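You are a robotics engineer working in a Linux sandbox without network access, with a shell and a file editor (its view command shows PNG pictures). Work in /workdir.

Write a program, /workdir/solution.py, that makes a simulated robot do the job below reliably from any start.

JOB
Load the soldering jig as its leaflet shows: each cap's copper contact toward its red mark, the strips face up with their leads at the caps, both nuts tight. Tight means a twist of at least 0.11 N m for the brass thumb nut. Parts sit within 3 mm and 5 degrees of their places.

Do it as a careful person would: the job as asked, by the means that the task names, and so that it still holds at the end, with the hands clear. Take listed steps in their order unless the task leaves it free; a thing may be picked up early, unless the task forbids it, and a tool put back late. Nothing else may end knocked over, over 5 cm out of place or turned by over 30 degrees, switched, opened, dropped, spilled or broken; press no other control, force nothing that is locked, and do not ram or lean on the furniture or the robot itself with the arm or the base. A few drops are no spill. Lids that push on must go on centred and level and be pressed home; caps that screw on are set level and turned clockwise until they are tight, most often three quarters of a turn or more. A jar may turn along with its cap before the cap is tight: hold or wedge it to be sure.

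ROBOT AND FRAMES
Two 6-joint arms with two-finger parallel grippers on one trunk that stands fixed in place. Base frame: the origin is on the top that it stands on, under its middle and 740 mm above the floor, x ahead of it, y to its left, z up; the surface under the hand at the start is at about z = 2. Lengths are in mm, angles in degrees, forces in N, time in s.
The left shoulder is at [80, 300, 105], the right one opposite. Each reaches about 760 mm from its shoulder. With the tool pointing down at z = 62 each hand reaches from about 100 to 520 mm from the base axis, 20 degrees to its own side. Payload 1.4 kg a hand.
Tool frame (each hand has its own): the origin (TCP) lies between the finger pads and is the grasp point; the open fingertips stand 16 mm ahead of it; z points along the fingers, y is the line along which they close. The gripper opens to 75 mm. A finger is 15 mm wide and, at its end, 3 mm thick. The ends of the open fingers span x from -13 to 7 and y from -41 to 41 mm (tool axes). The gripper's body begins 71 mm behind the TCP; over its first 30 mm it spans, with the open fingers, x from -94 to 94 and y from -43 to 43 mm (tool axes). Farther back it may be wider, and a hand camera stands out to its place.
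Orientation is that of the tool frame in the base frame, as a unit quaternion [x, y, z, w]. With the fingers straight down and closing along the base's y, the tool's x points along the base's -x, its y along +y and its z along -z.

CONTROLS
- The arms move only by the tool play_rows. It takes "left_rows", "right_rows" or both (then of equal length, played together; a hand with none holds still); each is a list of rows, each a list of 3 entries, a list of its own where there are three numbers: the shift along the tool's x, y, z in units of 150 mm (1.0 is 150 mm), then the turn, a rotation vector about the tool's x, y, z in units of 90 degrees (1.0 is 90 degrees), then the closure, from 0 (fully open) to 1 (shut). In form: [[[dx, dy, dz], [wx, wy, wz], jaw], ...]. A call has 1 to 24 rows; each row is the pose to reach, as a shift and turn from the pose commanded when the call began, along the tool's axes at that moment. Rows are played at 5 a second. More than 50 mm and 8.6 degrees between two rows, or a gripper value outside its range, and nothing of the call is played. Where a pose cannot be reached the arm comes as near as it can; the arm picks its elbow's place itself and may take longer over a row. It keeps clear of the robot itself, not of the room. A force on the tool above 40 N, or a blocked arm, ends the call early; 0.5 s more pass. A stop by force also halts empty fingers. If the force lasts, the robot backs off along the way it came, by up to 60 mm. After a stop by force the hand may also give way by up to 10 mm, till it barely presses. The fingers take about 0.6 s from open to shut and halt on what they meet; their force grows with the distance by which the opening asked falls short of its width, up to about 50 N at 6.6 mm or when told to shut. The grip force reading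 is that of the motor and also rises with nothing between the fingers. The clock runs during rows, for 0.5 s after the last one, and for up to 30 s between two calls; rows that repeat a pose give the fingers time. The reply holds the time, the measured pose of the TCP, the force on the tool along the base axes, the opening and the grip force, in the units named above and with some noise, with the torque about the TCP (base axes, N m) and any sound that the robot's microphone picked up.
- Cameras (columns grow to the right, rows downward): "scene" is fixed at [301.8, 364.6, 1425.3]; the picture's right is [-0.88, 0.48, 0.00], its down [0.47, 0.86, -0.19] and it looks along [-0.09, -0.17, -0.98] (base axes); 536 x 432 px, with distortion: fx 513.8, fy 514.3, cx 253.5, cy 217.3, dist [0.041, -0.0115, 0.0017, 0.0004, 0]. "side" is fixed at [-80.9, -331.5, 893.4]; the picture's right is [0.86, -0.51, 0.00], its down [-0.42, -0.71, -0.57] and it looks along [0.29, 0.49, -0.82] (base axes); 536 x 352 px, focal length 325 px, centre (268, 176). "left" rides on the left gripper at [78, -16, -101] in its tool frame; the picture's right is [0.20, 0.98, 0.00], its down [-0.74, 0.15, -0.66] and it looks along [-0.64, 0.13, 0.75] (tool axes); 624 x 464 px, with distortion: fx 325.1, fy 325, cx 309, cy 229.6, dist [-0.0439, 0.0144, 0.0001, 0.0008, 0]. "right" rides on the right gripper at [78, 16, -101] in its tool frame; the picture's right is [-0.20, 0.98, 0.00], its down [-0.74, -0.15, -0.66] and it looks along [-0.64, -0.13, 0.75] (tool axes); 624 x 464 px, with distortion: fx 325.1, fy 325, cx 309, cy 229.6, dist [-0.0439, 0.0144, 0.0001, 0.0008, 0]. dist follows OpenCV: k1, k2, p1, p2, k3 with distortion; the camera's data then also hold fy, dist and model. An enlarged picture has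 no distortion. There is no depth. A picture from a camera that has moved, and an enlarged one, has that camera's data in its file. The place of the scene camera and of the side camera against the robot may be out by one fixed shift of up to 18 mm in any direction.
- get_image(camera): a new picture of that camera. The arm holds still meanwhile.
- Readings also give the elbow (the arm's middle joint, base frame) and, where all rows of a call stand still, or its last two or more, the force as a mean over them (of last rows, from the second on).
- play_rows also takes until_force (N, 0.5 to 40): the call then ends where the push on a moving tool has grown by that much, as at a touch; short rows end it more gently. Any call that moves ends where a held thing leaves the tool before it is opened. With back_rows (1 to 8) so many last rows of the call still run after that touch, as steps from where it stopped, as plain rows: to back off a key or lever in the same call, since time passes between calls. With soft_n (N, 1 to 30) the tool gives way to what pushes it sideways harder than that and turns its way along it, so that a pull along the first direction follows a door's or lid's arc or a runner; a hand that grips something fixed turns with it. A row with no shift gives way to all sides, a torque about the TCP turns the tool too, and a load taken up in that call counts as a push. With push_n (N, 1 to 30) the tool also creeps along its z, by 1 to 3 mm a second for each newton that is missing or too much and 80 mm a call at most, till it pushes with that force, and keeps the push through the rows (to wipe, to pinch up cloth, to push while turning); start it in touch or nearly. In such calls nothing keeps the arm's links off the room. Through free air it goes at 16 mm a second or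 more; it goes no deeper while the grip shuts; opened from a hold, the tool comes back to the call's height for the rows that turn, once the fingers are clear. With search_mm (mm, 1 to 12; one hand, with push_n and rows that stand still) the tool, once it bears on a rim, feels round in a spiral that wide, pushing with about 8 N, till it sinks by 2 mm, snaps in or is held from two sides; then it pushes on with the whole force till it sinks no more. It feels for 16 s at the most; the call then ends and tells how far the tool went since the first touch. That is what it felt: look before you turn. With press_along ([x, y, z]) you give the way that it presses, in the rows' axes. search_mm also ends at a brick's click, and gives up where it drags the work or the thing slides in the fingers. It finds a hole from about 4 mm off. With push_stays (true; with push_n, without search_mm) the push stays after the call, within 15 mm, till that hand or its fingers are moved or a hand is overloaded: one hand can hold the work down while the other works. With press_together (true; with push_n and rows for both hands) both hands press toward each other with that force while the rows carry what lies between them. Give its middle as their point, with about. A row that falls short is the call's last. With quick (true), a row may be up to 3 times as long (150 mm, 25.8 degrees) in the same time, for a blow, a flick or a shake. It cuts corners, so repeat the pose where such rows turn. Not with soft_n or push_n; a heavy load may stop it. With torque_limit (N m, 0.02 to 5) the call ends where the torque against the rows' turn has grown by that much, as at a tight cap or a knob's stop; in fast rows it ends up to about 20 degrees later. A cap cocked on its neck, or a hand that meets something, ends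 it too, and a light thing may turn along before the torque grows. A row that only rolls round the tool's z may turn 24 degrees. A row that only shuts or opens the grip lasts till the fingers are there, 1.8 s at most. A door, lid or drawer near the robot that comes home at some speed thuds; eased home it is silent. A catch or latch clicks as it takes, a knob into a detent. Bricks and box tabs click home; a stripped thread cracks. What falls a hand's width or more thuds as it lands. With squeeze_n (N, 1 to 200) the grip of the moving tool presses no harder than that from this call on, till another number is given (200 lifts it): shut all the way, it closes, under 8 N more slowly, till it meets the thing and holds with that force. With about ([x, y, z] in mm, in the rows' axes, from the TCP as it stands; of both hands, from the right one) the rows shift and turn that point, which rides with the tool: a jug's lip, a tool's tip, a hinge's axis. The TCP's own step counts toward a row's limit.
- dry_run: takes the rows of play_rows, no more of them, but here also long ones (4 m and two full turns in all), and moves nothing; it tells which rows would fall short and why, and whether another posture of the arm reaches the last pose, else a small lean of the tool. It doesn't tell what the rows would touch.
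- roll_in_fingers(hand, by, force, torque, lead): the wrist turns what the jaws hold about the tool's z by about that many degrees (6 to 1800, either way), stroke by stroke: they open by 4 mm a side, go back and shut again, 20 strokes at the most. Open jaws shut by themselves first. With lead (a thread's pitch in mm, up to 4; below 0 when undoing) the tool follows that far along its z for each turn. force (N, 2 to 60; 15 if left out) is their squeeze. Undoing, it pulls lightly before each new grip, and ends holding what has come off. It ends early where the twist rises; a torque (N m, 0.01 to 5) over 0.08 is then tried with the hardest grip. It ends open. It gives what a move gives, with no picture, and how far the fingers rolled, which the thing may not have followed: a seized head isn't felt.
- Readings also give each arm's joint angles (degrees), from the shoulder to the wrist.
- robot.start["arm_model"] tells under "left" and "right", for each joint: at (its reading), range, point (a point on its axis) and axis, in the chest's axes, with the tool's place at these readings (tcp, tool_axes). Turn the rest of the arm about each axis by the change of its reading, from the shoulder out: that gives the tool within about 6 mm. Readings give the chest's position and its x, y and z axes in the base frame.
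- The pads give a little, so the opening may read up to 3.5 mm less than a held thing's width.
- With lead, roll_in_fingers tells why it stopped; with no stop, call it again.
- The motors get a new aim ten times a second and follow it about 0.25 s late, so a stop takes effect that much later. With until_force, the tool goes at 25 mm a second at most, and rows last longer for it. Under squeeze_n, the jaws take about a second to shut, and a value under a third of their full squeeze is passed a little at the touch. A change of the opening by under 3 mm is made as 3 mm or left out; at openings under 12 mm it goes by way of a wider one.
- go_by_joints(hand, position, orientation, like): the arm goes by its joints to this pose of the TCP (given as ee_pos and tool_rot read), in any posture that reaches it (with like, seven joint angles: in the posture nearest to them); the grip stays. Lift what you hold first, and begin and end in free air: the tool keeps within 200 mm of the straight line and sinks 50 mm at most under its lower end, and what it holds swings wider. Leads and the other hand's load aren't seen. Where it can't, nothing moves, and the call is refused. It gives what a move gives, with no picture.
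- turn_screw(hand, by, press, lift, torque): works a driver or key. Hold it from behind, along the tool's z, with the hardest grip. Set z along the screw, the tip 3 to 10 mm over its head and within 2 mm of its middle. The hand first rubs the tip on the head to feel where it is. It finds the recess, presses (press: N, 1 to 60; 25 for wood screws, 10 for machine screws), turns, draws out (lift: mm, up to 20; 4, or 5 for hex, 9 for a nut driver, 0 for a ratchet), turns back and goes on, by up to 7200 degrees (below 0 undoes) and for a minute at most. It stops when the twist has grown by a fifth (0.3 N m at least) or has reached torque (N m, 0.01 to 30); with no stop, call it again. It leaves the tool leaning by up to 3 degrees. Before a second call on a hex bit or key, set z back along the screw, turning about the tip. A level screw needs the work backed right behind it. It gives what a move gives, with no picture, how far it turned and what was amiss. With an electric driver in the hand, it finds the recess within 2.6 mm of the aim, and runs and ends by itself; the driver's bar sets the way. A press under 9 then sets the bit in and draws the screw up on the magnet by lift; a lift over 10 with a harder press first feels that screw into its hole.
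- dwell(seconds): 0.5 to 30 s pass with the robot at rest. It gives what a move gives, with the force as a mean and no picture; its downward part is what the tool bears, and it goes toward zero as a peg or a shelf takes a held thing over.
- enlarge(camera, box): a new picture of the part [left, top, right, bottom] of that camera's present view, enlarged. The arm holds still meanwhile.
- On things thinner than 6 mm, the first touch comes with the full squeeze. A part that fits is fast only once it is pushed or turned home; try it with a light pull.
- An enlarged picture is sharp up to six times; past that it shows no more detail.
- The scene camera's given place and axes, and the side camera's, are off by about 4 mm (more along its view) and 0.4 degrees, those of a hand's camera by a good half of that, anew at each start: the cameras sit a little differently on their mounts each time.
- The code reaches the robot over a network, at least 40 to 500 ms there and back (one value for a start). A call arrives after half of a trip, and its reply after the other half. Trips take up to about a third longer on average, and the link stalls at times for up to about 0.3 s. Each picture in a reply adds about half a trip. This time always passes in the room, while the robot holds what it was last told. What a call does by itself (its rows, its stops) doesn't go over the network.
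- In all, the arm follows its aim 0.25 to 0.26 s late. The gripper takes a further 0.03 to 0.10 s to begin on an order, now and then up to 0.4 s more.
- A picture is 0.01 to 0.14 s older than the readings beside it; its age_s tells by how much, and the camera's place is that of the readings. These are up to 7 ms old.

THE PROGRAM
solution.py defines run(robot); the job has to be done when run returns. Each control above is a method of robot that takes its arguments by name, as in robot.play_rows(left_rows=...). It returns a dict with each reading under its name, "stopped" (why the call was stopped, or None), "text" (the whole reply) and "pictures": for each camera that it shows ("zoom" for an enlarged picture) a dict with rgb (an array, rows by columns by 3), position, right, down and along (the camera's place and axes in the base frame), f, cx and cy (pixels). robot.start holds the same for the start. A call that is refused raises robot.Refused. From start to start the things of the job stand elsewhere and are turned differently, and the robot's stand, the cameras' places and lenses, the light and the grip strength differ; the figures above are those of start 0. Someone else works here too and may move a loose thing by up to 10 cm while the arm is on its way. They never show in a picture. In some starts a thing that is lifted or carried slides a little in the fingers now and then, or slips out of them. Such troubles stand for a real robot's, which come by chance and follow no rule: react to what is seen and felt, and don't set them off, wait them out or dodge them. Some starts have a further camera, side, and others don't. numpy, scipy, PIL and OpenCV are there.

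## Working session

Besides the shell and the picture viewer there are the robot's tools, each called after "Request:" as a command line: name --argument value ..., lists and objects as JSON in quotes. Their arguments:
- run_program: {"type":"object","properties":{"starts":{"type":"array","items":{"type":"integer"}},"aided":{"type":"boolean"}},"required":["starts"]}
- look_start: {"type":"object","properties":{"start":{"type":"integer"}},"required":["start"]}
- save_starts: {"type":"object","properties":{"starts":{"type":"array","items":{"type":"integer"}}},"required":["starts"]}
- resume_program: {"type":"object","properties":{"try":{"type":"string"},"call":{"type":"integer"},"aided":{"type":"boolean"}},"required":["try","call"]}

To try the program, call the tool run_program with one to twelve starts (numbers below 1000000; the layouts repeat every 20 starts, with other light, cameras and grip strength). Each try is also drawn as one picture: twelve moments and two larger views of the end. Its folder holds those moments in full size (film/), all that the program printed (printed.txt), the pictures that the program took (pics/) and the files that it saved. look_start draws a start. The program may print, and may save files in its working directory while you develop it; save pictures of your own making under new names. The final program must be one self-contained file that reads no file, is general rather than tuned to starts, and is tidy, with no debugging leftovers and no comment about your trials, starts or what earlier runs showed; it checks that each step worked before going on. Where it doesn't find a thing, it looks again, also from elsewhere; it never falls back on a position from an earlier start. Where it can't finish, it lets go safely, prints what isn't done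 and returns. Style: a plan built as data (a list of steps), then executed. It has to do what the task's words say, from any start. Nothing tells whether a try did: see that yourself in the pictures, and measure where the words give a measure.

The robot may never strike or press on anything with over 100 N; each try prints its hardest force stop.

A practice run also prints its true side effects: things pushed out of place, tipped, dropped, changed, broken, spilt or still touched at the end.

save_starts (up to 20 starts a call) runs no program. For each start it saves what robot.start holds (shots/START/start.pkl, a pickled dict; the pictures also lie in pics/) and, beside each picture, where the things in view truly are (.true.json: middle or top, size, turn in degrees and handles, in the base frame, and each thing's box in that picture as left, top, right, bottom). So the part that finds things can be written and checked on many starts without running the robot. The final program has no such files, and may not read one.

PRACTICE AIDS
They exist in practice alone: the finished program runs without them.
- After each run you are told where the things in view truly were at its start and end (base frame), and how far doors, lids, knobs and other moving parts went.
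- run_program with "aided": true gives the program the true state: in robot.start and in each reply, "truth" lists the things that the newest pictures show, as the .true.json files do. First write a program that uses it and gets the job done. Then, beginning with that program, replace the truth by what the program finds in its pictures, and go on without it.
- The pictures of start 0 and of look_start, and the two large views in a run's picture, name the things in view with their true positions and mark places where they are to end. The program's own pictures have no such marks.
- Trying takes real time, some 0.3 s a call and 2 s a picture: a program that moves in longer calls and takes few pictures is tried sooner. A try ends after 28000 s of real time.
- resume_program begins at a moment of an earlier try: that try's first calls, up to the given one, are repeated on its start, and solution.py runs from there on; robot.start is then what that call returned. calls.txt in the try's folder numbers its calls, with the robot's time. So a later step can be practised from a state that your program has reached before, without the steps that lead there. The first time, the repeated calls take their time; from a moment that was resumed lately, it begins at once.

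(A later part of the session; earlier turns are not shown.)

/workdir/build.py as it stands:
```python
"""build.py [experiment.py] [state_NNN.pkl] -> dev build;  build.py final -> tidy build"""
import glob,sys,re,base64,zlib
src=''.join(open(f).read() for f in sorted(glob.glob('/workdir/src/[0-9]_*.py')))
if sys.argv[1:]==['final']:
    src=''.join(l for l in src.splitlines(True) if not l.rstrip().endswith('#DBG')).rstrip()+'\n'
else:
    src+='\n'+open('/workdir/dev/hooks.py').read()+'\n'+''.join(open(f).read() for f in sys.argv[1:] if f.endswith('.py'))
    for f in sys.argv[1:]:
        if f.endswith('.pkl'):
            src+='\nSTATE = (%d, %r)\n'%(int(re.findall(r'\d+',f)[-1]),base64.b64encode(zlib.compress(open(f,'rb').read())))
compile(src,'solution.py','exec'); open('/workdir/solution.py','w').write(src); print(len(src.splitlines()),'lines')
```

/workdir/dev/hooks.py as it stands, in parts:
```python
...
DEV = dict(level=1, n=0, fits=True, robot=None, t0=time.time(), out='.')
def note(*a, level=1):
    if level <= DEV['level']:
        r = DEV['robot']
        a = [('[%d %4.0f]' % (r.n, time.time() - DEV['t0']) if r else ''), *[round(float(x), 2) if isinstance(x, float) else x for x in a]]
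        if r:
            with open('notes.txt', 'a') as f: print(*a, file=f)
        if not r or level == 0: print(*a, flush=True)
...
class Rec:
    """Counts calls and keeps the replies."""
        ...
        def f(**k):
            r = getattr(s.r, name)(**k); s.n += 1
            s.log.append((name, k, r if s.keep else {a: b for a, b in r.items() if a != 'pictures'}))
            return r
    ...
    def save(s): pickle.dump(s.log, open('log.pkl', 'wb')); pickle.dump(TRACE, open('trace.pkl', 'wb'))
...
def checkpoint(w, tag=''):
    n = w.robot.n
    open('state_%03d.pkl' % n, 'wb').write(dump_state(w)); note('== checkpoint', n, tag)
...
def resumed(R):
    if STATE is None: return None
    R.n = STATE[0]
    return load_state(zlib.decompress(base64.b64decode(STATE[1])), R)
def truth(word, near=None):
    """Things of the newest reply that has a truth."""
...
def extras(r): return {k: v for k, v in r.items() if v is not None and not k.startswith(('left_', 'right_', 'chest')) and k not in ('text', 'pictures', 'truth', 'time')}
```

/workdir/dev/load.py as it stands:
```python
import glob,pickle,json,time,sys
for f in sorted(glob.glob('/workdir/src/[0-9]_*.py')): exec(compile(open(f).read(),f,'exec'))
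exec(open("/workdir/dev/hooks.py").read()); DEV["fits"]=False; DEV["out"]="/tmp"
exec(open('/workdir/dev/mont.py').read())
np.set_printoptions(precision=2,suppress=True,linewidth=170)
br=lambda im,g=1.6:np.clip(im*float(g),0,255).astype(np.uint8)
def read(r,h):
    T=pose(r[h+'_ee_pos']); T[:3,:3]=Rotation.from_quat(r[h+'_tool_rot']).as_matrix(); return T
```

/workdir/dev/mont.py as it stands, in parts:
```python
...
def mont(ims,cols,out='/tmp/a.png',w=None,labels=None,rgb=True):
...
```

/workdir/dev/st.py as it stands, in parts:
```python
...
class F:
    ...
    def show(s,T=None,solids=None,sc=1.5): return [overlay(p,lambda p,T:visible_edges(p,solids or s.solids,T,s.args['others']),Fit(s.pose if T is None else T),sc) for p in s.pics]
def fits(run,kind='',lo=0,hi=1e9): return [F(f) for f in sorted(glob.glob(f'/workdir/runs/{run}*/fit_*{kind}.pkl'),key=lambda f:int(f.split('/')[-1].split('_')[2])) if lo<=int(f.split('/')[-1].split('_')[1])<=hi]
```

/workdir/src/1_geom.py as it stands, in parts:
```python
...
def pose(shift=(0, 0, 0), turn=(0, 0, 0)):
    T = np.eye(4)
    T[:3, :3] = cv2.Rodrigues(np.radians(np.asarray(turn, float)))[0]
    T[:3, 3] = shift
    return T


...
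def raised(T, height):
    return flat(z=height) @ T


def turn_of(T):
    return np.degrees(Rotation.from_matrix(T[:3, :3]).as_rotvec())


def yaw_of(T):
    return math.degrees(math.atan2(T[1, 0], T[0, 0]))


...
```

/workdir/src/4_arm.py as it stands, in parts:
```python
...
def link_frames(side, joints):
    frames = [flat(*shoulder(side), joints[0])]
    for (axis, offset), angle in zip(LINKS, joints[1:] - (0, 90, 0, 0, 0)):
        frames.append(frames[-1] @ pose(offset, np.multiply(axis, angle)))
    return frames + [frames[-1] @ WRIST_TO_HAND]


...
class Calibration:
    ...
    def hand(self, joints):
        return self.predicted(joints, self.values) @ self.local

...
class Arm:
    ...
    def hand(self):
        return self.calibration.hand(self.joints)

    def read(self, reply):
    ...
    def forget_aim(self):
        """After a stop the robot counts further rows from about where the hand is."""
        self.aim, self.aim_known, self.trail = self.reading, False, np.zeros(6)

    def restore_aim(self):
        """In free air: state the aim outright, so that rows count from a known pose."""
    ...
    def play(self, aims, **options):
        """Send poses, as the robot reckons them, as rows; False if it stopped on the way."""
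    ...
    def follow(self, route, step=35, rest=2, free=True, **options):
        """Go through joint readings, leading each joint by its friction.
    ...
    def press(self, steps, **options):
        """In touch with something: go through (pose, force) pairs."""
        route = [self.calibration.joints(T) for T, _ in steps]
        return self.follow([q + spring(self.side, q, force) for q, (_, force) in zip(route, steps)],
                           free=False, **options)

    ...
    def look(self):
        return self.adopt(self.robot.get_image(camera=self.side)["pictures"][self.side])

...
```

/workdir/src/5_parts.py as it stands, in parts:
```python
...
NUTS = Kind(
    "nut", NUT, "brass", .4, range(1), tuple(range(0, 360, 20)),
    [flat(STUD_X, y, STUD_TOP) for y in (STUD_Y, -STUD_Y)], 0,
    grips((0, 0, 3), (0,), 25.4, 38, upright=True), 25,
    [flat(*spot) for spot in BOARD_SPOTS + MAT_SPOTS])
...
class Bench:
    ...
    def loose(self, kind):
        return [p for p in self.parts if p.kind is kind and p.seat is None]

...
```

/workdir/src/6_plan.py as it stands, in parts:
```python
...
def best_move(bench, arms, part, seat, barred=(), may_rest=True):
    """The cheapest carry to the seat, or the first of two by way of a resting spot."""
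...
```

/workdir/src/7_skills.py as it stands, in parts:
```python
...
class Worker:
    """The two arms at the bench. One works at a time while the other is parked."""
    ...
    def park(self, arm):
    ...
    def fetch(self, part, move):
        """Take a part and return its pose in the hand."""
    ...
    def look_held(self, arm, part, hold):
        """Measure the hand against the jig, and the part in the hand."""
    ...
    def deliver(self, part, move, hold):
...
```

```bash
cd /workdir; cat src/7_skills.py; cat dev/hooks.py dev/x2.py dev/x4.py dev/st.py dev/sub.py
```

```text
# ------------------------------------------------------------------------------ skills

HAND_SPREAD = (3, 3, 3, .6, .6, .6)         # of a calibrated hand about its expected pose
LYING_SPREAD = (10, 10, 1.5, .5, .5, 10)    # of a part that lies on something
HELD_SPREAD = (4, .4, 2, 1, 4, 1)           # of a part in the fingers, in the hand's axes


class Worker:
    """The two arms at the bench. One works at a time while the other is parked."""

    def __init__(self, robot):
        self.robot, self.bench = robot, Bench(robot)
        self.arms = [Arm(robot, side) for side in SIDES]
        self.parked = set()

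    # ---- getting about

    def park_pose(self, arm, azimuth):
        return hand_pose(apply(flat(*shoulder(arm.side)[:2], 0, azimuth), (200, 0, 130)), azimuth)

    def park(self, arm):
        if arm in self.parked:
            return
        arm.calibration.local = np.eye(4)
        arm.restore_aim()
        azimuth = float(np.clip(arm.joints[0], -45, 45))
        drawn_in, home = (self.park_pose(arm, a) for a in (azimuth, 105 * SIDES[arm.side]))
        route = [arm.calibration.joints(drawn_in)]
        if self.bench.leaflet is not None:
            route = route_to(arm, drawn_in, self.bench.room(), round(arm.width))
        if not arm.follow(route + [arm.calibration.joints(home)], rest=0):
            raise Trouble(f"the {arm.side} arm was stopped on its way back")
        self.parked.add(arm)

    def travel(self, arm, hand, part=None, hold=None, **options):
        for other in self.arms:
            if other is not arm:
                self.park(other)
        self.parked.discard(arm)
        arm.calibration.local = np.eye(4)
        arm.restore_aim()
        load = None if part is None else (part.kind, hold)
        if not arm.follow(route_to(arm, hand, self.bench.room(part), round(arm.width), load, **options)):
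            raise Trouble(f"the {arm.side} arm was stopped on its way")

    # ---- calibrating

    def sight_jig(self, arm, picture, held=None, doubt=1):
        """Correct the hand's pose, and with it the picture's, by where the jig shows."""
        hand, jig = arm.hand, self.bench.jig
        fit = locate([picture], JIG, jig, np.multiply(HAND_SPREAD, doubt), self.bench.bodies()[1:],
                     search=5 * doubt, turns=range(-doubt + 1, doubt, 2), pivot=hand,
                     reaches=(10, 6, 4, 2) if doubt > 1 else (4, 2, 2))
        if not fit.good(.55, 150):
            note("    jig not seen", fit.share, fit.matched)  #DBG
            return False
        arm.calibration.learn(arm.joints, jig @ inv(fit.pose) @ hand)
        note("    jig seen", arm.hand[:3, 3] - hand[:3, 3], turn_of(arm.hand @ inv(hand)), fit.share, fit.matched, level=1 + (doubt == 1))  #DBG
        picture.pose = arm.hand @ arm.mount
        return True

    def jig_views(self, arm):
        """Safe hand poses from which the camera sees much of the jig."""
        jig, room, views = self.bench.jig, self.bench.room(), []
        marks = apply(jig, [(x, y, 20) for x in (-20, 45, 175) for y in range(-130, 131, 26)])
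        picture = arm.look()
        for x, y, yaw, pitch in itertools.product((-60, 20, 100), range(-260, 261, 65), range(-150, 181, 30), (-15, 15)):
            hand = jig @ hand_pose((x, y, 115), yaw, pitch)
            joints, picture.pose = arm.calibration.joints(hand), hand @ arm.mount
            if (joint_margin(joints) > 5 and picture.shows(marks).mean() > .45
                    and room.gap(arm_cloud(arm, joints, FULL_OPENING)) > 30):
                views.append((joints, hand))
        return views

    def calibrate(self, arm):
        views, used = self.jig_views(arm), []
        weights = np.array([2, 1, 1, 1, 1, .6])
        while views and len(used) < 9 and len(arm.calibration.sightings) < 5:
            middle = np.mean([q for q, _ in views], 0)
            joints, hand = views.pop(int(np.argmax([
                min((norm((q - u) * weights) for u in used), default=-norm((q - middle) * weights))
                for q, _ in views])))
            used.append(joints)
            self.travel(arm, hand, heights=(115, 140))
            self.sight_jig(arm, arm.look(), doubt=(9, 5, 3, 3, 3)[len(arm.calibration.sightings)])
        if len(arm.calibration.sightings) < 3:
            raise Trouble(f"the {arm.side} camera could not make out the jig")

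    # ---- taking

    def views(self, arm, picture, part):
        """The pictures that measure a part best; the bar's ends show only from above."""
        if part.kind is BARS:
            above = self.bench.scene(apply(part.pose, BARS.corners(10)))
            above.cover(arm_cloud(arm, arm.joints, round(arm.width)))
            return [picture, above]
        if part.kind is PLATES:
            return [picture]
        middle = part.pose[:3, 3] if part.kind is not STRIPS else apply(arm.hand, (15, 0, 0))
        close = arm.look_closer(picture, middle + [(x, y, 0) for x in span(42) for y in span(42)])
        return [picture, close] if part.kind is STRIPS else [close]

    def look_at(self, arm, part, search):
        """Measure a lying part with the hand's camera."""
        picture = arm.look()
        pictures = [picture] if search > 8 else self.views(arm, picture, part)
        fit = measure(pictures, part, LYING_SPREAD, self.bench.bodies(part), search, (-6, 0, 6) if search > 8 else (0,))
        note("    looked", part.kind.name, fit.pose[:3, 3] - part.pose[:3, 3], turn_of(inv(part.pose) @ fit.pose), fit.share, fit.matched)  #DBG
        if not fit.good():
            raise Trouble(f"the {part.kind.name} is not where it was")
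        return fit.pose

    def fetch(self, part, move):
        """Take a part and return its pose in the hand."""
        arm, grip, kind = move.arm, move.grip, part.kind
        clear = kind.height - grip.hand[2, 3]
        part.pose = part.pose @ flat(yaw=move.turn)
        arm.set_opening(FULL_OPENING)
        self.travel(arm, raised(part.pose @ grip.hand, clear + 25))
        for search, height in ((20, clear + 5), (4, 0)):
            seen = self.look_at(arm, part, search)
            part.pose = flat(*seen[:3, 3], yaw_of(part.pose if kind is NUTS else seen))
            if height:
                arm.settle(raised(part.pose @ grip.hand, height), 1.5)
        grasp = part.pose @ grip.hand
        arm.set_opening(grip.opening)
        arm.settle(raised(grasp, clear + 2.5))
        arm.line(grasp, step=4, free=False)
        note("    at grasp", (inv(grasp) @ arm.hand)[:3, 3], turn_of(inv(grasp) @ arm.hand), arm.reply[f"{arm.side}_contact_force"])  #DBG
        if arm.hand[2, 3] > grasp[2, 3] + 3:
            raise Trouble(f"the fingers met something beside the {kind.name}")
        arm.settle(grasp, .8, tries=2)
        arm.set_opening(0, kind.squeeze)
        hold = inv(arm.hand) @ part.pose
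        note("    gripped", arm.width, arm.reply[f"{arm.side}_finger_force"], (inv(grasp) @ arm.hand)[:3, 3], turn_of(inv(grasp) @ arm.hand))  #DBG
        hold[1, 3] = inv(grip.hand)[1, 3]
        if abs(arm.width - grip.width + 1) > 3:
            raise Trouble(f"the fingers missed the {kind.name}")
        arm.line(raised(arm.hand, 15), step=5)
        return hold

    # ---- placing

    def look_held(self, arm, part, hold):
        """Measure the hand against the jig, and the part in the hand."""
        picture = arm.look()
        part.pose = arm.hand @ hold
        self.sight_jig(arm, picture)
        hand = arm.hand
        part.pose = hand @ hold
        fit = measure(self.views(arm, picture, part), part, HELD_SPREAD, self.bench.bodies(part), 4, pivot=hand)
        note("    held", (inv(hand) @ fit.pose @ inv(hold))[:3, 3], turn_of(inv(hand) @ fit.pose @ inv(hold)), fit.share, fit.matched)  #DBG
        if not fit.good(.35):
            raise Trouble(f"the {part.kind.name} is not in the fingers as it was taken")
        part.pose = fit.pose
        return inv(hand) @ fit.pose

    def entry_steps(self, part, move, hold):
        """Poses of the part, with forces, from just above its seat until it has engaged."""
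        kind, goal = part.kind, move.goal
        if kind is not CAPS or not move.final:
            entry = kind.entry if move.final else 0
            return [(raised(goal, z), (0, 0, 0)) for z in np.linspace(entry + 3, max(entry - 7, -.8), 6)]
        lead = unit((goal @ inv(hold))[:3, 1] * (1, 1, 0))

        def tipped(back, height, angle):
            return pose(goal[:3, 3] - back * lead + (0, 0, height), angle * np.cross((0, 0, 1), lead)) @ flat(yaw=yaw_of(goal))

        down = np.array([0, 0, -1])
        return [*((tipped(1.7, z, 8), 0 * down) for z in (7.5, 6, 4.5, 3.2)),
                *((tipped(0, 3.2, 8), push * lead + 1.5 * down) for push in (0, 1, 2, 3, 3)),
                *((tipped(0, 3.2 * t, 8 * t), 3 * lead + 2 * down) for t in np.linspace(1, 0, 7)),
                *((goal, push * lead + 4 * down) for push in (3, 1.5, 0))]

    def deliver(self, part, move, hold):
        arm, kind, goal = move.arm, part.kind, move.goal
        entry = kind.entry if move.final else 0

        def miss(tag):  #DBG
            T = inv(goal) @ arm.hand @ hold  #DBG
            note("    " + tag, T[:3, 3], turn_of(T), arm.force)  #DBG
            if "aided" in DEV: note("      truth", truth(kind.name.split()[-1], goal[:3, 3] - DEV["aided"]))  #DBG

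        self.travel(arm, raised(goal, entry + 16) @ inv(hold), part, hold)
        hold = self.look_held(arm, part, hold)
        for attempt in range(4):
            steps = self.entry_steps(part, move, hold)
            arm.settle(raised(steps[0][0], 1.5) @ inv(hold), 1.5, kind.reach, 2)
            hold = self.look_held(arm, part, hold)
            arm.settle(steps[0][0] @ inv(hold), .8, kind.reach)
            miss("above")  #DBG
            arm.press([(T @ inv(hold), force) for T, force in steps[1:]])
            miss("pressed")  #DBG
            hold = self.look_held(arm, part, hold)
            miss("seen")  #DBG
            off = inv(steps[-1][0]) @ part.pose
            if off[2, 3] + .17 * max(arm.force[2], 0) < 2.4 and tilt_of(off) < 1.3 + 40 / kind.reach:
                break
            arm.line(raised(arm.hand, 7), free=False)
        if entry > 7:
            arm.line(raised(goal, -.8) @ inv(hold), step=3, free=False)
            miss("down")  #DBG
        return hold

    def let_go(self, part, move):
        arm = move.arm
        arm.set_opening(move.grip.opening)
        arm.line(raised(arm.hand, part.kind.height - move.grip.hand[2, 3] + 12), step=6, free=False)
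        arm.set_opening(FULL_OPENING)
        picture = arm.look()
        part.pose = move.goal
        self.sight_jig(arm, picture)
        fit = measure(self.views(arm, picture, part), part, (3, 3, 2, 3, 3, 4), self.bench.bodies(part), 5)
        note("    left", (inv(move.goal) @ fit.pose)[:3, 3], turn_of(inv(move.goal) @ fit.pose), fit.share)  #DBG
        if "aided" in DEV: note("      truth", truth(part.kind.name.split()[-1], move.goal[:3, 3] - DEV["aided"]))  #DBG
        part.pose = fit.pose
np.set_printoptions(precision=2, suppress=True, linewidth=170)
import pickle, time, os
DEV = dict(level=1, n=0, fits=True, robot=None, t0=time.time(), out='.')
def note(*a, level=1):
    if level <= DEV['level']:
        r = DEV['robot']
        a = [('[%d %4.0f]' % (r.n, time.time() - DEV['t0']) if r else ''), *[round(float(x), 2) if isinstance(x, float) else x for x in a]]
        if r:
            with open('notes.txt', 'a') as f: print(*a, file=f)
        if not r or level == 0: print(*a, flush=True)
def overlay(picture, edges_of, fit, s=1.5):
    gain = min(2., 110 / picture.rgb.mean())
    im = cv2.resize(np.clip(picture.rgb * gain, 0, 255).astype(np.uint8), None, fx=s, fy=s, interpolation=cv2.INTER_CUBIC)
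    e = edges_of(picture, fit.pose)
    if len(e.uv):
        o, f = match_edges(picture, e, 2)
        for uv, ok in zip(e.uv, f & (abs(o) < 1.2)):
            cv2.circle(im, tuple(((uv + .5) * s - .5).round().astype(int)), 1, (0, 255, 0) if ok else (255, 0, 255), -1)
    return im
def name_of(solids): return next((k for k, v in globals().items() if v is solids and k.isupper()), 'X')
def dev_fit(pictures, edges_of, fit, solids, args):
    DEV['last'] = (pictures, edges_of, fit)
    if DEV['fits']:
        DEV['n'] += 1
        ps = [dict({k: v for k, v in p.__dict__.items() if k not in ('rgb', 'log', 'hidden')}, rgb=cv2.imencode('.jpg', p.rgb, [1, 97])[1], hidden=cv2.imencode('.png', p.hidden)[1]) for p in pictures]
        args = dict(args, others=[(name_of(o), T) for o, T in args['others']])
        pickle.dump((ps, args, fit.pose, fit.share), open('fit_%03d_%03d_%s.pkl' % (DEV['robot'].n, DEV['n'], name_of(solids)), 'wb'))
class Rec:
    """Counts calls and keeps the replies."""
    def __init__(s, robot, keep=True):
        s.r, s.start, s.Refused, s.n, s.keep = robot, robot.start, robot.Refused, 0, keep
        s.log = [('start', {}, robot.start)]; DEV['robot'] = s
    def __getattr__(s, name):
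        def f(**k):
            r = getattr(s.r, name)(**k); s.n += 1
            s.log.append((name, k, r if s.keep else {a: b for a, b in r.items() if a != 'pictures'}))
            return r
        return f
    def save(s): pickle.dump(s.log, open('log.pkl', 'wb')); pickle.dump(TRACE, open('trace.pkl', 'wb'))
import io, base64, zlib, traceback
def _named():
    d = {}
    for i, k in enumerate(KINDS):
        d['kind', i] = k
        for j, g in enumerate(k.grips): d['grip', i, j] = g
    for c in (Worker, Bench, Arm, Calibration, Part, Picture, Move): d['class', c.__name__] = c
    return d
def dump_state(w):
    ids = {id(v): k for k, v in _named().items()}; ids[id(w.robot)] = ('robot',)
    class P(pickle.Pickler):
        def persistent_id(s, o): return ids.get(id(o))
    keep = [a.reply for a in w.arms]; ov = w.bench.overview
    for a in w.arms: a.reply = {k: v for k, v in a.reply.items() if k != 'pictures'}
    w.bench.overview = None
    small = None if ov is None else {k: v for k, v in ov.__dict__.items() if k not in ('rgb', 'log', 'hidden')}
    f = io.BytesIO(); P(f).dump((w, small)); w.bench.overview = ov
    for a, r in zip(w.arms, keep): a.reply = r
    return f.getvalue()
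def load_state(data, robot):
    named = _named(); named['robot',] = robot
    class U(pickle.Unpickler):
        def persistent_load(s, k): return named[k]
    w, small = U(io.BytesIO(data)).load()
    if small: w.bench.overview = Picture.__new__(Picture); w.bench.overview.__dict__.update(small)
    return w
def checkpoint(w, tag=''):
    n = w.robot.n
    open('state_%03d.pkl' % n, 'wb').write(dump_state(w)); note('== checkpoint', n, tag)
STATE = None
def resumed(R):
    if STATE is None: return None
    R.n = STATE[0]
    return load_state(zlib.decompress(base64.b64decode(STATE[1])), R)
def truth(word, near=None):
    """Things of the newest reply that has a truth."""
    for l in DEV['robot'].log[::-1]:
        if 'truth' in l[2]:
            t = l[2]['truth']; t = t['things'] if isinstance(t, dict) else t
            t = [x for x in t if word in x['name']]
            if near is not None: t = sorted(t, key=lambda x: norm(np.array(x['centre'][:2]) - near[:2]))[:1]
            return [(x['centre'], x['yaw'], x['tilt'], x['foot_top_z']) for x in t]

TRACE = []
def dev_trace(a, options):
    TRACE.append(dict(n=DEV['robot'].n, side=a.side, aim=joints_for(a.side, a.aim), q=a.joints, bias=a.bias.copy(), trail=a.trail.copy(), opt=options,
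                      F=np.array(a.reply[a.side + '_contact_force']), M=np.array(a.reply[a.side + '_wrist_torque'])))
def extras(r): return {k: v for k, v in r.items() if v is not None and not k.startswith(('left_', 'right_', 'chest')) and k not in ('text', 'pictures', 'truth', 'time')}
def run(robot):
    R = Rec(robot, False); DEV['level'] = 2
    try:
        w = resumed(R)
        if w is None:
            w = Worker(R); b = w.bench
            for a in w.arms:
                w.park(a); a.find_fingertips()
            b.find_jig(); b.find_leaflet(); b.survey(KINDS)
            for a in w.arms[::-1]:
                w.calibrate(a); note('values', a.calibration.values)
            checkpoint(w, 'calibrated')
        b = w.bench
        if 'truth' in robot.start: DEV['aided'] = np.array([13, 6, 0])
        for k in KINDS[:4]:
            for i in range(len(k.seats)):
                while not any(p.kind is k and p.seat == i for p in b.parts):
                    m, p = min(((best_move(b, w.arms, p, i, may_rest=False), p) for p in b.loose(k)), key=lambda x: x[0].cost)
                    if m.cost > DETOUR_COST: m, p = min(((best_move(b, w.arms, p, i), p) for p in b.loose(k)), key=lambda x: x[0].cost)
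                    note('move', k.name, i, m.arm.side, m.cost, p.pose[:3, 3], m.grip.width, m.grip.hand[2, 0], m.final)
                    hold = w.fetch(p, m); w.deliver(p, m, hold); w.let_go(p, m)
                    if m.final: p.seat = i; p.pose = m.goal
                    checkpoint(w, k.name)
    except Exception: note(traceback.format_exc(), level=0)
    finally: R.save()
def run(robot):
    R = Rec(robot, False); DEV['level'] = 1
    try:
        w = resumed(R); b = w.bench; arm = w.arms[0]
        for seat in (3, 2, 4):
            p = next(p for p in b.parts if p.kind is CAPS and p.seat == seat)
            for yaw, pitch in ((0, 0), (-45, 15), (-90, 0), (45, -15), (90, 0), (-135, 0), (135, 0), (180, 0))[:8 if seat < 4 else 5]:
                hand = p.pose @ hand_pose((0, 0, 22), yaw, pitch)
                if joint_margin(arm.calibration.joints(hand)) < 3: continue
                w.travel(arm, hand, heights=(65,)); picture = arm.look(); w.sight_jig(arm, picture)
                fit = measure(w.views(arm, picture, p), p, (3, 3, 2, 3, 3, 4), b.bodies(p), 5)
                note(seat, yaw, pitch, (inv(p.pose) @ fit.pose)[:3, 3], turn_of(inv(p.pose) @ fit.pose), fit.share, truth('cap', p.pose[:3, 3] - (13, 6, 0)))
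    except Exception: note(traceback.format_exc(), level=0)
    finally: R.save()
exec(open('dev/load.py').read())
def state(run,n=None):
    d=glob.glob(f'/workdir/runs/{run}*')[0]
    class R: pass
    r=R(); r.start=pickle.load(open(d+'/log.pkl','rb'))[0][2]
    f=sorted(glob.glob(d+'/state_*.pkl'))[-1] if n is None else d+'/state_%03d.pkl'%n
    return load_state(open(f,'rb').read(),r)
def logof(run): return pickle.load(open(glob.glob(f'/workdir/runs/{run}*')[0]+'/log.pkl','rb'))
class F:
    """A saved fit."""
    def __init__(s,f):
        ps,s.args,s.pose,s.share=pickle.load(open(f,'rb')); s.f=f; s.name=f[:-4].split('_')[-1]; s.solids=globals()[s.name]; s.pics=[]; s.n=int(f.split('/')[-1].split('_')[1])
        s.args['others']=[(globals()[n],T) for n,T in s.args['others']]
        for d in ps:
            p=Picture.__new__(Picture); p.__dict__.update(d); p.rgb=cv2.imdecode(d['rgb'],1); p.hidden=cv2.imdecode(d['hidden'],0)
            p.log=np.log(cv2.GaussianBlur(p.rgb.astype(np.float32),(0,0),.6)+12); s.pics.append(p)
    def refit(s,solids=None,pics=None,**k): return locate(pics or s.pics,solids or s.solids,**dict(s.args,**k))
    def show(s,T=None,solids=None,sc=1.5): return [overlay(p,lambda p,T:visible_edges(p,solids or s.solids,T,s.args['others']),Fit(s.pose if T is None else T),sc) for p in s.pics]
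def fits(run,kind='',lo=0,hi=1e9): return [F(f) for f in sorted(glob.glob(f'/workdir/runs/{run}*/fit_*{kind}.pkl'),key=lambda f:int(f.split('/')[-1].split('_')[2])) if lo<=int(f.split('/')[-1].split('_')[1])<=hi]
def sub(f,*pairs):
    s=open('/workdir/src/'+f).read()
    for a,b in zip(pairs[::2],pairs[1::2]):
        assert a in s,a
        s=s.replace(a,b)
    open('/workdir/src/'+f,'w').write(s)
```

View /workdir/start0/pics/000_scene.png

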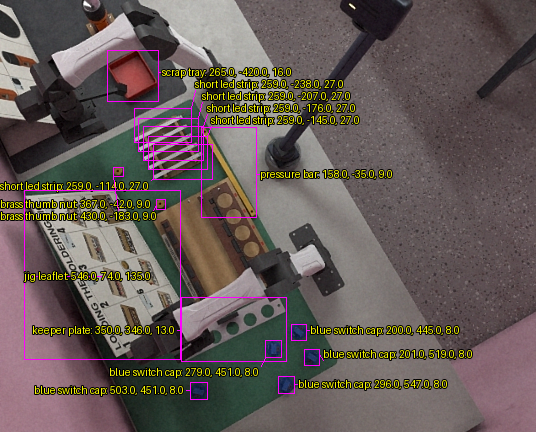

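```bash
cd /workdir; ls runs/017_start0/state_*; cat > dev/x5.py <<'EOF'
def run(robot):
    R = Rec(robot, False); DEV['level'] = 2
    try:
        w = resumed(R); b = w.bench
        DEV['aided'] = np.array([13, 6, 0]); k = NUTS
        for i in range(1):
            m, p = min(((best_move(b, w.arms, p, i, may_rest=False), p) for p in b.loose(k)), key=lambda x: x[0].cost)
            note('move', k.name, i, m.arm.side, m.cost, p.pose[:3, 3], yaw_of(m.goal), m.final)
            hold = w.fetch(p, m); checkpoint(w, 'held')
            hold = w.deliver(p, m, hold); arm = m.arm
            arm.press([(raised(m.goal, -2) @ inv(hold), (0, 0, -3))])
            hold = w.look_held(arm, p, hold)
            T = inv(m.goal) @ p.pose
            note('on stud', T[:3, 3], turn_of(T), arm.force, truth('nut', m.goal[:3, 3] - DEV['aided']), arm.joints)
            w.hold, w.move = hold, m
            checkpoint(w, 'on stud')
            for by in (360, 720):
                r = R.roll_in_fingers(hand=arm.side, by=by, force=20, torque=.25, lead=1.)
                arm.read(r); arm.forget_aim()
                note(r['text'][:1500], level=0)
                arm.look(); T = inv(m.goal) @ arm.hand
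                note('rolled', T[:3, 3], turn_of(T @ inv(m.grip.hand)), arm.force, arm.width, truth('nut', m.goal[:3, 3] - DEV['aided']), extras(r))
    except Exception: note(traceback.format_exc(), level=0)
    finally: R.save()
EOF
python3 build.py dev/x5.py runs/017_start0/state_656.pkl
```

```text
runs/017_start0/state_267.pkl
runs/017_start0/state_334.pkl
runs/017_start0/state_407.pkl
runs/017_start0/state_479.pkl
runs/017_start0/state_548.pkl
runs/017_start0/state_614.pkl
runs/017_start0/state_656.pkl
1467 lines
```

Request:
resume_program --try "017_start0" --call 656 --aided true

```text
start 0: the program ran to its end; ended at 818 s after 37 calls; force stops 0; side effects: jig nut1 is still touched; picture: runs/019_start0/film.png
truly, at the start (base frame, mm): blue switch cap middle [200.0, 445.0, 8.0], turned -156.0 degrees; short led strip middle [259.0, -114.0, 27.0], turned 180.0 degrees; blue switch cap middle [201.0, 519.0, 8.0], turned 29.0 degrees; short led strip middle [259.0, -145.0, 27.0], turned 180.0 degrees; blue switch cap middle [279.0, 451.0, 8.0], turned 150.0 degrees; short led strip middle [259.0, -176.0, 27.0], turned 180.0 degrees; blue switch cap middle [296.0, 547.0, 8.0], turned 127.0 degrees; short led strip middle [259.0, -207.0, 27.0], turned 180.0 degrees; blue switch cap middle [503.0, 451.0, 8.0], turned 47.0 degrees; short led strip middle [259.0, -238.0, 27.0], turned 180.0 degrees; keeper plate middle [350.0, 346.0, 13.0], turned -3.0 degrees; pressure bar middle [158.0, -35.0, 9.0], turned -88.0 degrees; brass thumb nut middle [367.0, -42.0, 9.0], turned -167.0 degrees; brass thumb nut middle [430.0, -183.0, 9.0], turned 161.0 degrees; scrap tray middle [265.0, -420.0, 16.0], turned -87.0 degrees; jig leaflet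 middle [546.0, 74.0, 135.0], turned -86.0 degrees
truly, at the end (base frame, mm): blue switch cap middle [205.0, 88.0, 20.0], turned -180.0 degrees; short led strip middle [301.0, 245.0, 29.0], turned -179.0 degrees; blue switch cap middle [205.0, 36.0, 20.0], turned 180.0 degrees; short led strip middle [299.0, 192.0, 29.0], turned 180.0 degrees; blue switch cap middle [204.0, 140.0, 22.0], turned 179.0 degrees; short led strip middle [299.0, 136.0, 31.0], turned 180.0 degrees; blue switch cap middle [205.0, 192.0, 20.0], turned 180.0 degrees; short led strip middle [296.0, 36.0, 28.0], turned 180.0 degrees; blue switch cap middle [205.0, 244.0, 20.0], turned 180.0 degrees; short led strip middle [302.0, 88.0, 29.0], turned 179.0 degrees; keeper plate middle [199.0, 140.0, 30.0], turned -90.0 degrees; pressure bar middle [259.0, 140.0, 37.0], turned -90.0 degrees; brass thumb nut middle [261.0, 275.0, 65.0], turned -48.0 degrees; brass thumb nut middle [430.0, -183.0, 9.0], turned 161.0 degrees; reflector middle [275.0, -580.0, 144.0], turned -90.0 degrees; lens bezel middle [275.0, -580.0, 142.0], turned -90.0 degrees
[693  367] Traceback (most recent call last):
  File "solution.py", line 1451, in run
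    hold = w.deliver(p, m, hold); arm = m.arm
  File "solution.py", line 1325, in deliver
    hold = self.look_held(arm, part, hold)
  File "solution.py", line 1290, in look_held
    raise Trouble(f"the {part.kind.name} is not in the fingers as it was taken")
<run_path>.Trouble: the nut is not in the fingers as it was taken
```

```bash
cd /workdir; cat runs/019_start0/notes.txt | head -70; cat > /tmp/v.py <<'EOF'
exec(open('dev/st.py').read())
fs=fits('019','NUT')
ims=[f.show(sc=1)[0] for f in fs]
print([f.n for f in fs])
mont(ims,3,w=500)
EOF
OPENBLAS_NUM_THREADS=1 python3 /tmp/v.py
```

```text
[656  331] move nut 0 left 0.82 [381.1  -35.39   1.96] 0.04 True
[657  332]     route 22.94 None 45
[659  335]     looked nut [-1.48 -1.31 -0.24] [ -0.02  -0.02 -10.03] 1.0 45
[660  335]       settle [-2.11  2.52 -4.69] [ 0.75  0.38 -0.15]
[661  336]       settle [0.76 0.01 3.45] [0.02 0.05 0.27]
[662  337]       settle [-0.18 -0.31 -0.69] [-0.08 -0.    0.22]
[664  338]     looked nut [ 0.12 -0.6  -0.24] [-0.07  0.04 -0.  ] 0.87 99
[666  339]       settle [0.08 1.02 0.3 ] [0.02 0.05 0.12]
[667  339]       settle [-1.03  0.34 -0.01] [ 0.08 -0.04  0.21]
[668  340]       settle [-0.15  1.58 -0.34] [0.21 0.17 0.12]
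[669  340]       settle [ 0.56 -2.13  0.07] [-0.27 -0.11  0.12]
[670  341]       settle [-1.49  2.24 -1.85] [ 0.46  0.2  -0.05]
[671  342]     at grasp [-0.19  0.52  1.26] [0.02 0.06 0.12] [1.3, -2.7, 3.7]
[672  342]       settle [ 0.06  0.64 -0.37] [-0.08  0.   -0.04]
[673  344]     gripped 24.5 23.9 [-0.05 -0.08 -2.26] [ 0.07 -0.03 -0.14]
[674  345] == checkpoint 674 held
[674  345]     route 18.71 None 45
[676  351]     jig seen [-0.36 -0.21  1.06] [-0.07  0.14  0.06] 0.77 251
[677  351]     held [-1.64  0.2  -1.28] [ 0.26 -0.84  0.  ] 0.38 33
[678  353]       settle [ 1.59 -0.56 -1.8 ] [ 0.18 -0.25 -0.28]
[679  354]       settle [-1.6   0.9   0.69] [-0.16  0.2  -0.17]
[680  354]     jig seen [ 0.19 -4.17  0.81] [-0.36  0.28 -0.19] 0.7 230
[681  355]     held [ 0.15  0.1  -0.57] [ 0.06 -0.66 -0.02] 0.4 35
[682  356]       settle [-0.07  0.1  -0.77] [ 0.07  0.04 -0.1 ]
[683  357]       settle [-0.84  0.47  1.39] [ 0.07 -0.08 -0.1 ]
[684  358]       settle [ 0.98  0.1  -0.15] [-0.17 -0.19 -0.21]
[685  359]       settle [-1.83 -0.06  0.65] [ 0.18  0.5  -0.22]
[686  361]       settle [ 0.42 -0.63 -0.03] [-0.19 -0.07  0.25]
[686  361]     above [ 0.42 -0.63  2.97] [ 0.18 -0.07 -0.25] [ 0.63 -0.14 -0.79]
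[686  361]       truth [([259.0, 278.0, 65.0], -48.0, 1, [58.0, 72.0])]
[687  362]     pressed [-0.49 -0.64  1.42] [-0.06  0.04 -0.13] [ 3.3   0.65 14.5 ]
[687  362]       truth [([258.0, 279.0, 64.0], -47.0, 1, [58.0, 71.0])]
[688  363]     jig seen [-0.67  4.02  0.98] [ 0.38 -0.09  0.39] 0.76 233
[689  363]     held [-0.03  0.04 -0.35] [ 0.07 -0.72 -0.  ] 0.42 37
[689  363]     seen [-0.87  3.51  2.59] [ 0.28 -0.82  0.2 ] [ 3.3   0.65 14.5 ]
[689  363]       truth [([258.0, 279.0, 64.0], -47.0, 1, [58.0, 71.0])]
[691  366]       settle [ 0.98 -0.89 -0.1 ] [ 0.15 -0.3   0.06]
[692  366]     jig seen [ 0.12 -2.25  0.57] [-0.03  0.33 -0.27] 0.65 220
[693  367]     held [-0.46 -0.08  0.34] [-0.12 -0.49  0.01] 0.33 29
[693  367] Traceback (most recent call last):
  File "solution.py", line 1451, in run
    hold = w.deliver(p, m, hold); arm = m.arm
  File "solution.py", line 1325, in deliver
    hold = self.look_held(arm, part, hold)
  File "solution.py", line 1290, in look_held
    raise Trouble(f"the {part.kind.name} is not in the fingers as it was taken")
<run_path>.Trouble: the nut is not in the fingers as it was taken

[659, 664, 677, 681, 689, 693]
```

View /tmp/a.png

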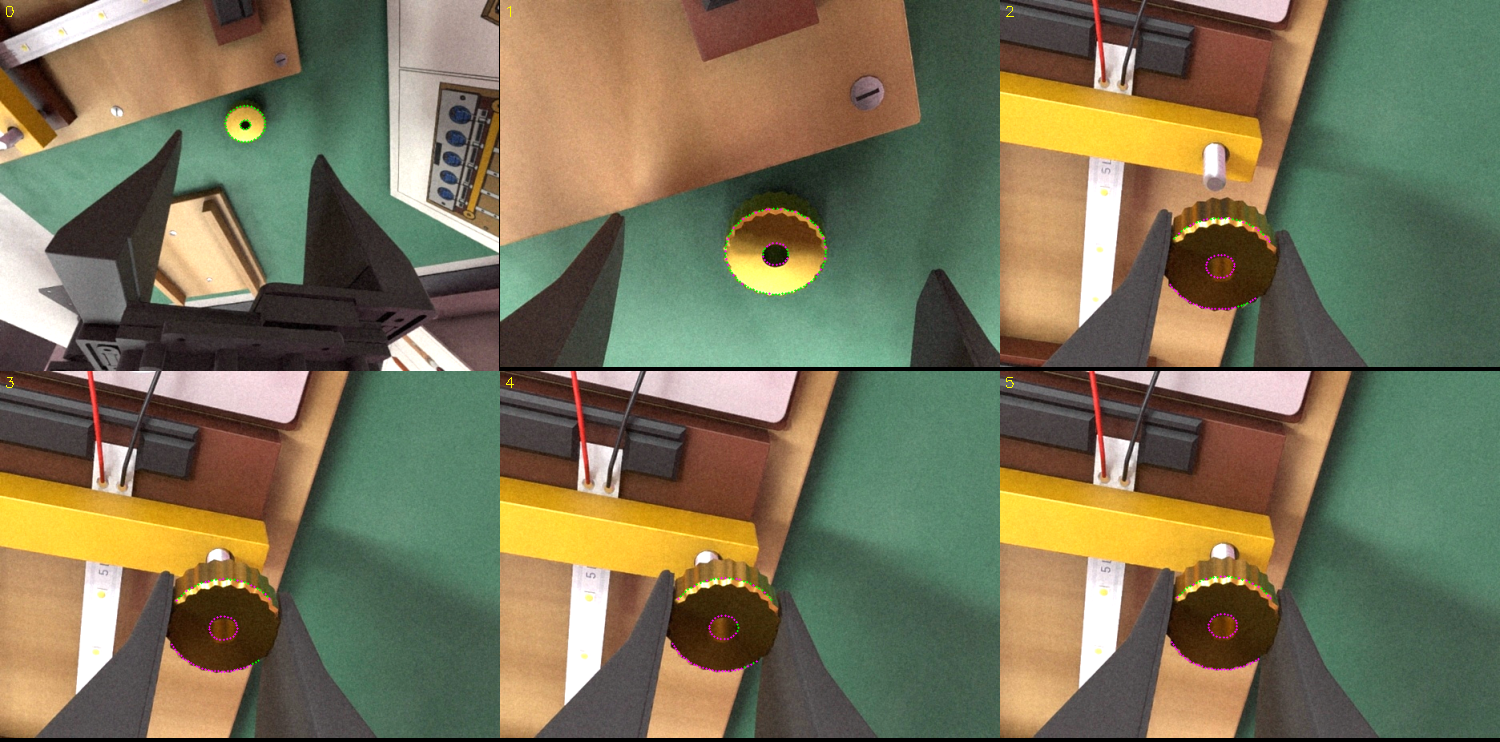

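```bash
cd /workdir; cat > /tmp/v.py <<'EOF'
exec(open('dev/st.py').read())
for run in ('019',):
    T=pickle.load(open(glob.glob(f'runs/{run}*')[0]+'/trace.pkl','rb'))
    p=None
    for t in T:
        if p is not None:
            print(t['n'],t['side'][0],'dq',np.round(t['q']-p['q'],2),'lead',np.round(t['aim']-t['q'],2),'F',t['F'])
        p=t
    print(T[-1]['q'],T[10]['q'])
EOF
OPENBLAS_NUM_THREADS=1 python3 /tmp/v.py; ls runs/*/trace.pkl
```

```text
658 l dq [ -7.33  47.71 -66.94  19.46   0.65  20.93] lead [-0.01 -0.32  0.94 -0.54  0.24  0.34] F [ 0.2 -0.7  0.4]
660 l dq [-0.18 -0.12  6.79 -5.19  0.15 -0.02] lead [-0.06 -0.13 -0.02 -0.36  0.3   0.35] F [-0.3  1.6 -2.1]
661 l dq [ 0.1  -0.05 -1.83  1.07  0.02  0.51] lead [-0.02 -0.55  0.96 -0.43 -0.01  0.51] F [-1.2  1.7 -1.3]
662 l dq [-0.12 -0.27  1.42 -1.26 -0.   -0.18] lead [-0.04 -0.34  0.21 -0.45 -0.19 -0.34] F [-0.7  1.3 -1.4]
665 l dq [ 0.01 -0.08  0.18 -0.33 -0.02  0.  ] lead [-0.05 -0.26  0.02 -0.11 -0.17 -0.35] F [ 0.2 -0.3 -0.9]
666 l dq [ 0.08  0.15  0.11  0.09  0.03 -0.02] lead [-0.04  0.26 -0.18  0.35  0.01 -0.43] F [ 1.5 -0.6  1.3]
667 l dq [-0.12 -0.03  0.11 -0.07 -0.11 -0.02] lead [-0.05  0.38 -0.43  0.45 -0.19 -0.47] F [-2.7  4.6 -0.6]
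668 l dq [ 0.13  0.18 -0.2   0.24  0.13  0.03] lead [-0.01  0.31 -0.41  0.27  0.53 -0.57] F [-3.8  4.5 -0.6]
669 l dq [-0.17  0.3  -0.7  -0.18 -0.05 -0.17] lead [-0.    0.04  0.18 -0.49 -0.35 -0.47] F [-3.6  5.6 -1.2]
670 l dq [ 0.12 -0.35  1.13  0.03 -0.04 -0.04] lead [ 0.06 -0.14 -0.54  0.42 -0.03 -0.11] F [ 3.6 -5.3  0.9]
671 l dq [-0.06  0.47  1.83 -2.77  0.07  0.1 ] lead [-0.   -0.01  0.   -0.45  0.13 -0.1 ] F [ 1.3 -2.7  3.7]
672 l dq [ 0.06 -0.47  0.64 -0.28 -0.01 -0.1 ] lead [-0.01  0.03 -0.64  0.73 -0.34 -0.45] F [ 3.6 -5.6 -0.4]
673 l dq [-0.01  0.3  -1.14  0.97 -0.1  -0.12] lead [-0.   -0.27  0.5  -0.24 -0.24 -0.34] F [-3.   3.9 -0.1]
674 l dq [ 0.03 -0.3  -2.95  3.01  0.09  0.03] lead [-0.01  0.39 -0.91  0.87  0.01  0.05] F [-2.5  3.5 -2.3]
675 l dq [ 47.89 -56.97  65.09  -7.58   0.67 -70.4 ] lead [-0.02 -0.11  0.2  -0.2  -0.4  -0.49] F [ 2.9 -0.6  1. ]
678 l dq [-0.18  0.81  3.64 -3.91 -0.38 -0.88] lead [-0.17  0.01 -0.09  0.13 -0.42 -0.64] F [-0.8 -0.9  0.2]
679 l dq [ 0.02 -0.35 -0.19  1.03  0.29  0.14] lead [-0.22 -0.14 -0.33  0.53  0.25  0.21] F [ 0.4  0.7 -2.2]
682 l dq [ 0.73  0.68  0.46 -0.9   0.18  0.61] lead [-0.11  0.13 -0.21  0.01  0.4   0.17] F [-1.1 -0.3  0.2]
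683 l dq [ 0.07 -0.4  -0.18  0.46  0.01  0.07] lead [-0.35  0.08 -0.33  0.51  0.42 -0.29] F [ 0.7 -0.3 -2.2]
684 l dq [-0.22  0.39 -0.01 -0.47  0.25 -0.33] lead [-0.2   0.26 -0.11 -0.04  0.19 -0.49] F [ 0.6  0.  -0.2]
685 l dq [ 0.22  0.   -0.04  0.69 -0.42  0.2 ] lead [-0.25 -0.16 -0.03  0.24 -0.37  0.32] F [-1.4 -0.6 -0.6]
686 l dq [-0.49  0.02  0.02 -0.57  0.41 -0.02] lead [ 0.04 -0.21  0.   -0.29  0.21  0.36] F [ 0.3  0.3 -1. ]
687 l dq [ 0.19 -0.04  0.42 -0.29 -0.24  0.07] lead [ 0.05  0.35  0.33 -0.89 -0.07 -0.13] F [ 2.8  0.2 14.8]
690 l dq [-0.17 -0.88 -0.95  1.61  0.03 -0.06] lead [ 0.1   0.38 -0.64  0.54 -0.13  0.06] F [ 0.2  0.5 -2.1]
691 l dq [-0.51  1.82 -0.16 -1.02 -0.51 -0.29] lead [-0.05  0.32 -0.3  -0.06 -0.46 -0.54] F [-0.8  0.  -0.6]
[ -7.08  -5.55 120.96  63.14   0.39  -5.24] [-54.63  49.37  54.47  73.16   0.05  65.72]
runs/013_start0/trace.pkl
runs/014_start0/trace.pkl
runs/015_start0/trace.pkl
runs/016_start0/trace.pkl
runs/017_start0/trace.pkl
runs/018_start0/trace.pkl
runs/019_start0/trace.pkl
```

```bash
cd /workdir; cat > dev/x6.py <<'EOF'
def run(robot):
    R = Rec(robot, False); DEV['level'] = 2
    try:
        w = Worker(R); arm = w.arms[0]; w.park(w.arms[1]); arm.restore_aim()
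        for q0 in (np.array([-54.6, 35, 54.5, 78, 0, 65]) + (60, 0, 0, 0, 0, -60), np.array([-7, -12, 118, 68, 0, -5.])):
            arm.bias[:] = 0
            arm.follow([q0]); note('at', arm.hand[:3, 3])
            aim = q0.copy()
            def go(d, rows, rest):
                nonlocal aim
                p = arm.joints; t = arm.reply['time']
                arm.play([link_frames(arm.side, aim + d * s)[-1] for s in list(np.linspace(0, 1, rows + 1)[1:]) + [1] * rest]); aim = aim + d
                note('step', d, rows, rest, 'dq', arm.joints - p, 'lead', aim - arm.joints, 't', arm.reply['time'] - t)
                for i in range(2):
                    p = arm.joints; arm.read(R.dwell(seconds=.5 + i)); note('       dwell', arm.joints - p)
            go(np.zeros(6), 1, 0)
            e = np.array([0, 0, 1., -1, 0, 0])
            for amp, rows in ((3, 1), (-3, 1), (3, 5), (-3, 5), (-.5, 1), (-.5, 1), (.5, 1), (.5, 1), (.5, 1), (.5, 1)):
                go(e * amp, rows, 0)
    except Exception: note(traceback.format_exc(), level=0)
    finally: R.save()
EOF
python3 build.py dev/x6.py
```

```text
1462 lines
```

Request:
run_program --starts '[0]'

```text
start 0: the program ran to its end; ended at 100 s after 71 calls; force stops 0; side effects: none; picture: runs/020_start0/film.png
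truly, at the start (base frame, mm): blue switch cap middle [200.0, 445.0, 8.0], turned -156.0 degrees; short led strip middle [259.0, -114.0, 27.0], turned 180.0 degrees; blue switch cap middle [201.0, 519.0, 8.0], turned 29.0 degrees; short led strip middle [259.0, -145.0, 27.0], turned 180.0 degrees; blue switch cap middle [279.0, 451.0, 8.0], turned 150.0 degrees; short led strip middle [259.0, -176.0, 27.0], turned 180.0 degrees; blue switch cap middle [296.0, 547.0, 8.0], turned 127.0 degrees; short led strip middle [259.0, -207.0, 27.0], turned 180.0 degrees; blue switch cap middle [503.0, 451.0, 8.0], turned 47.0 degrees; short led strip middle [259.0, -238.0, 27.0], turned 180.0 degrees; keeper plate middle [350.0, 346.0, 13.0], turned -3.0 degrees; pressure bar middle [158.0, -35.0, 9.0], turned -88.0 degrees; brass thumb nut middle [367.0, -42.0, 9.0], turned -167.0 degrees; brass thumb nut middle [430.0, -183.0, 9.0], turned 161.0 degrees; scrap tray middle [265.0, -420.0, 16.0], turned -87.0 degrees; jig leaflet middle [546.0, 74.0, 135.0], turned -86.0 degrees
truly, at the end (base frame, mm): blue switch cap middle [200.0, 445.0, 8.0], turned -156.0 degrees; short led strip middle [259.0, -114.0, 27.0], turned 180.0 degrees; blue switch cap middle [201.0, 519.0, 8.0], turned 29.0 degrees; short led strip middle [259.0, -145.0, 27.0], turned 180.0 degrees; blue switch cap middle [279.0, 451.0, 8.0], turned 150.0 degrees; short led strip middle [259.0, -176.0, 27.0], turned 180.0 degrees; blue switch cap middle [296.0, 547.0, 8.0], turned 127.0 degrees; short led strip middle [259.0, -207.0, 27.0], turned 180.0 degrees; blue switch cap middle [503.0, 451.0, 8.0], turned 47.0 degrees; short led strip middle [259.0, -238.0, 27.0], turned 180.0 degrees; keeper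 plate middle [350.0, 346.0, 13.0], turned -3.0 degrees; pressure bar middle [158.0, -35.0, 9.0], turned -88.0 degrees; brass thumb nut middle [367.0, -42.0, 9.0], turned -167.0 degrees; brass thumb nut middle [430.0, -183.0, 9.0], turned 161.0 degrees; reflector middle [275.0, -580.0, 144.0], turned -90.0 degrees; lens bezel middle [275.0, -580.0, 142.0], turned -90.0 degrees
```

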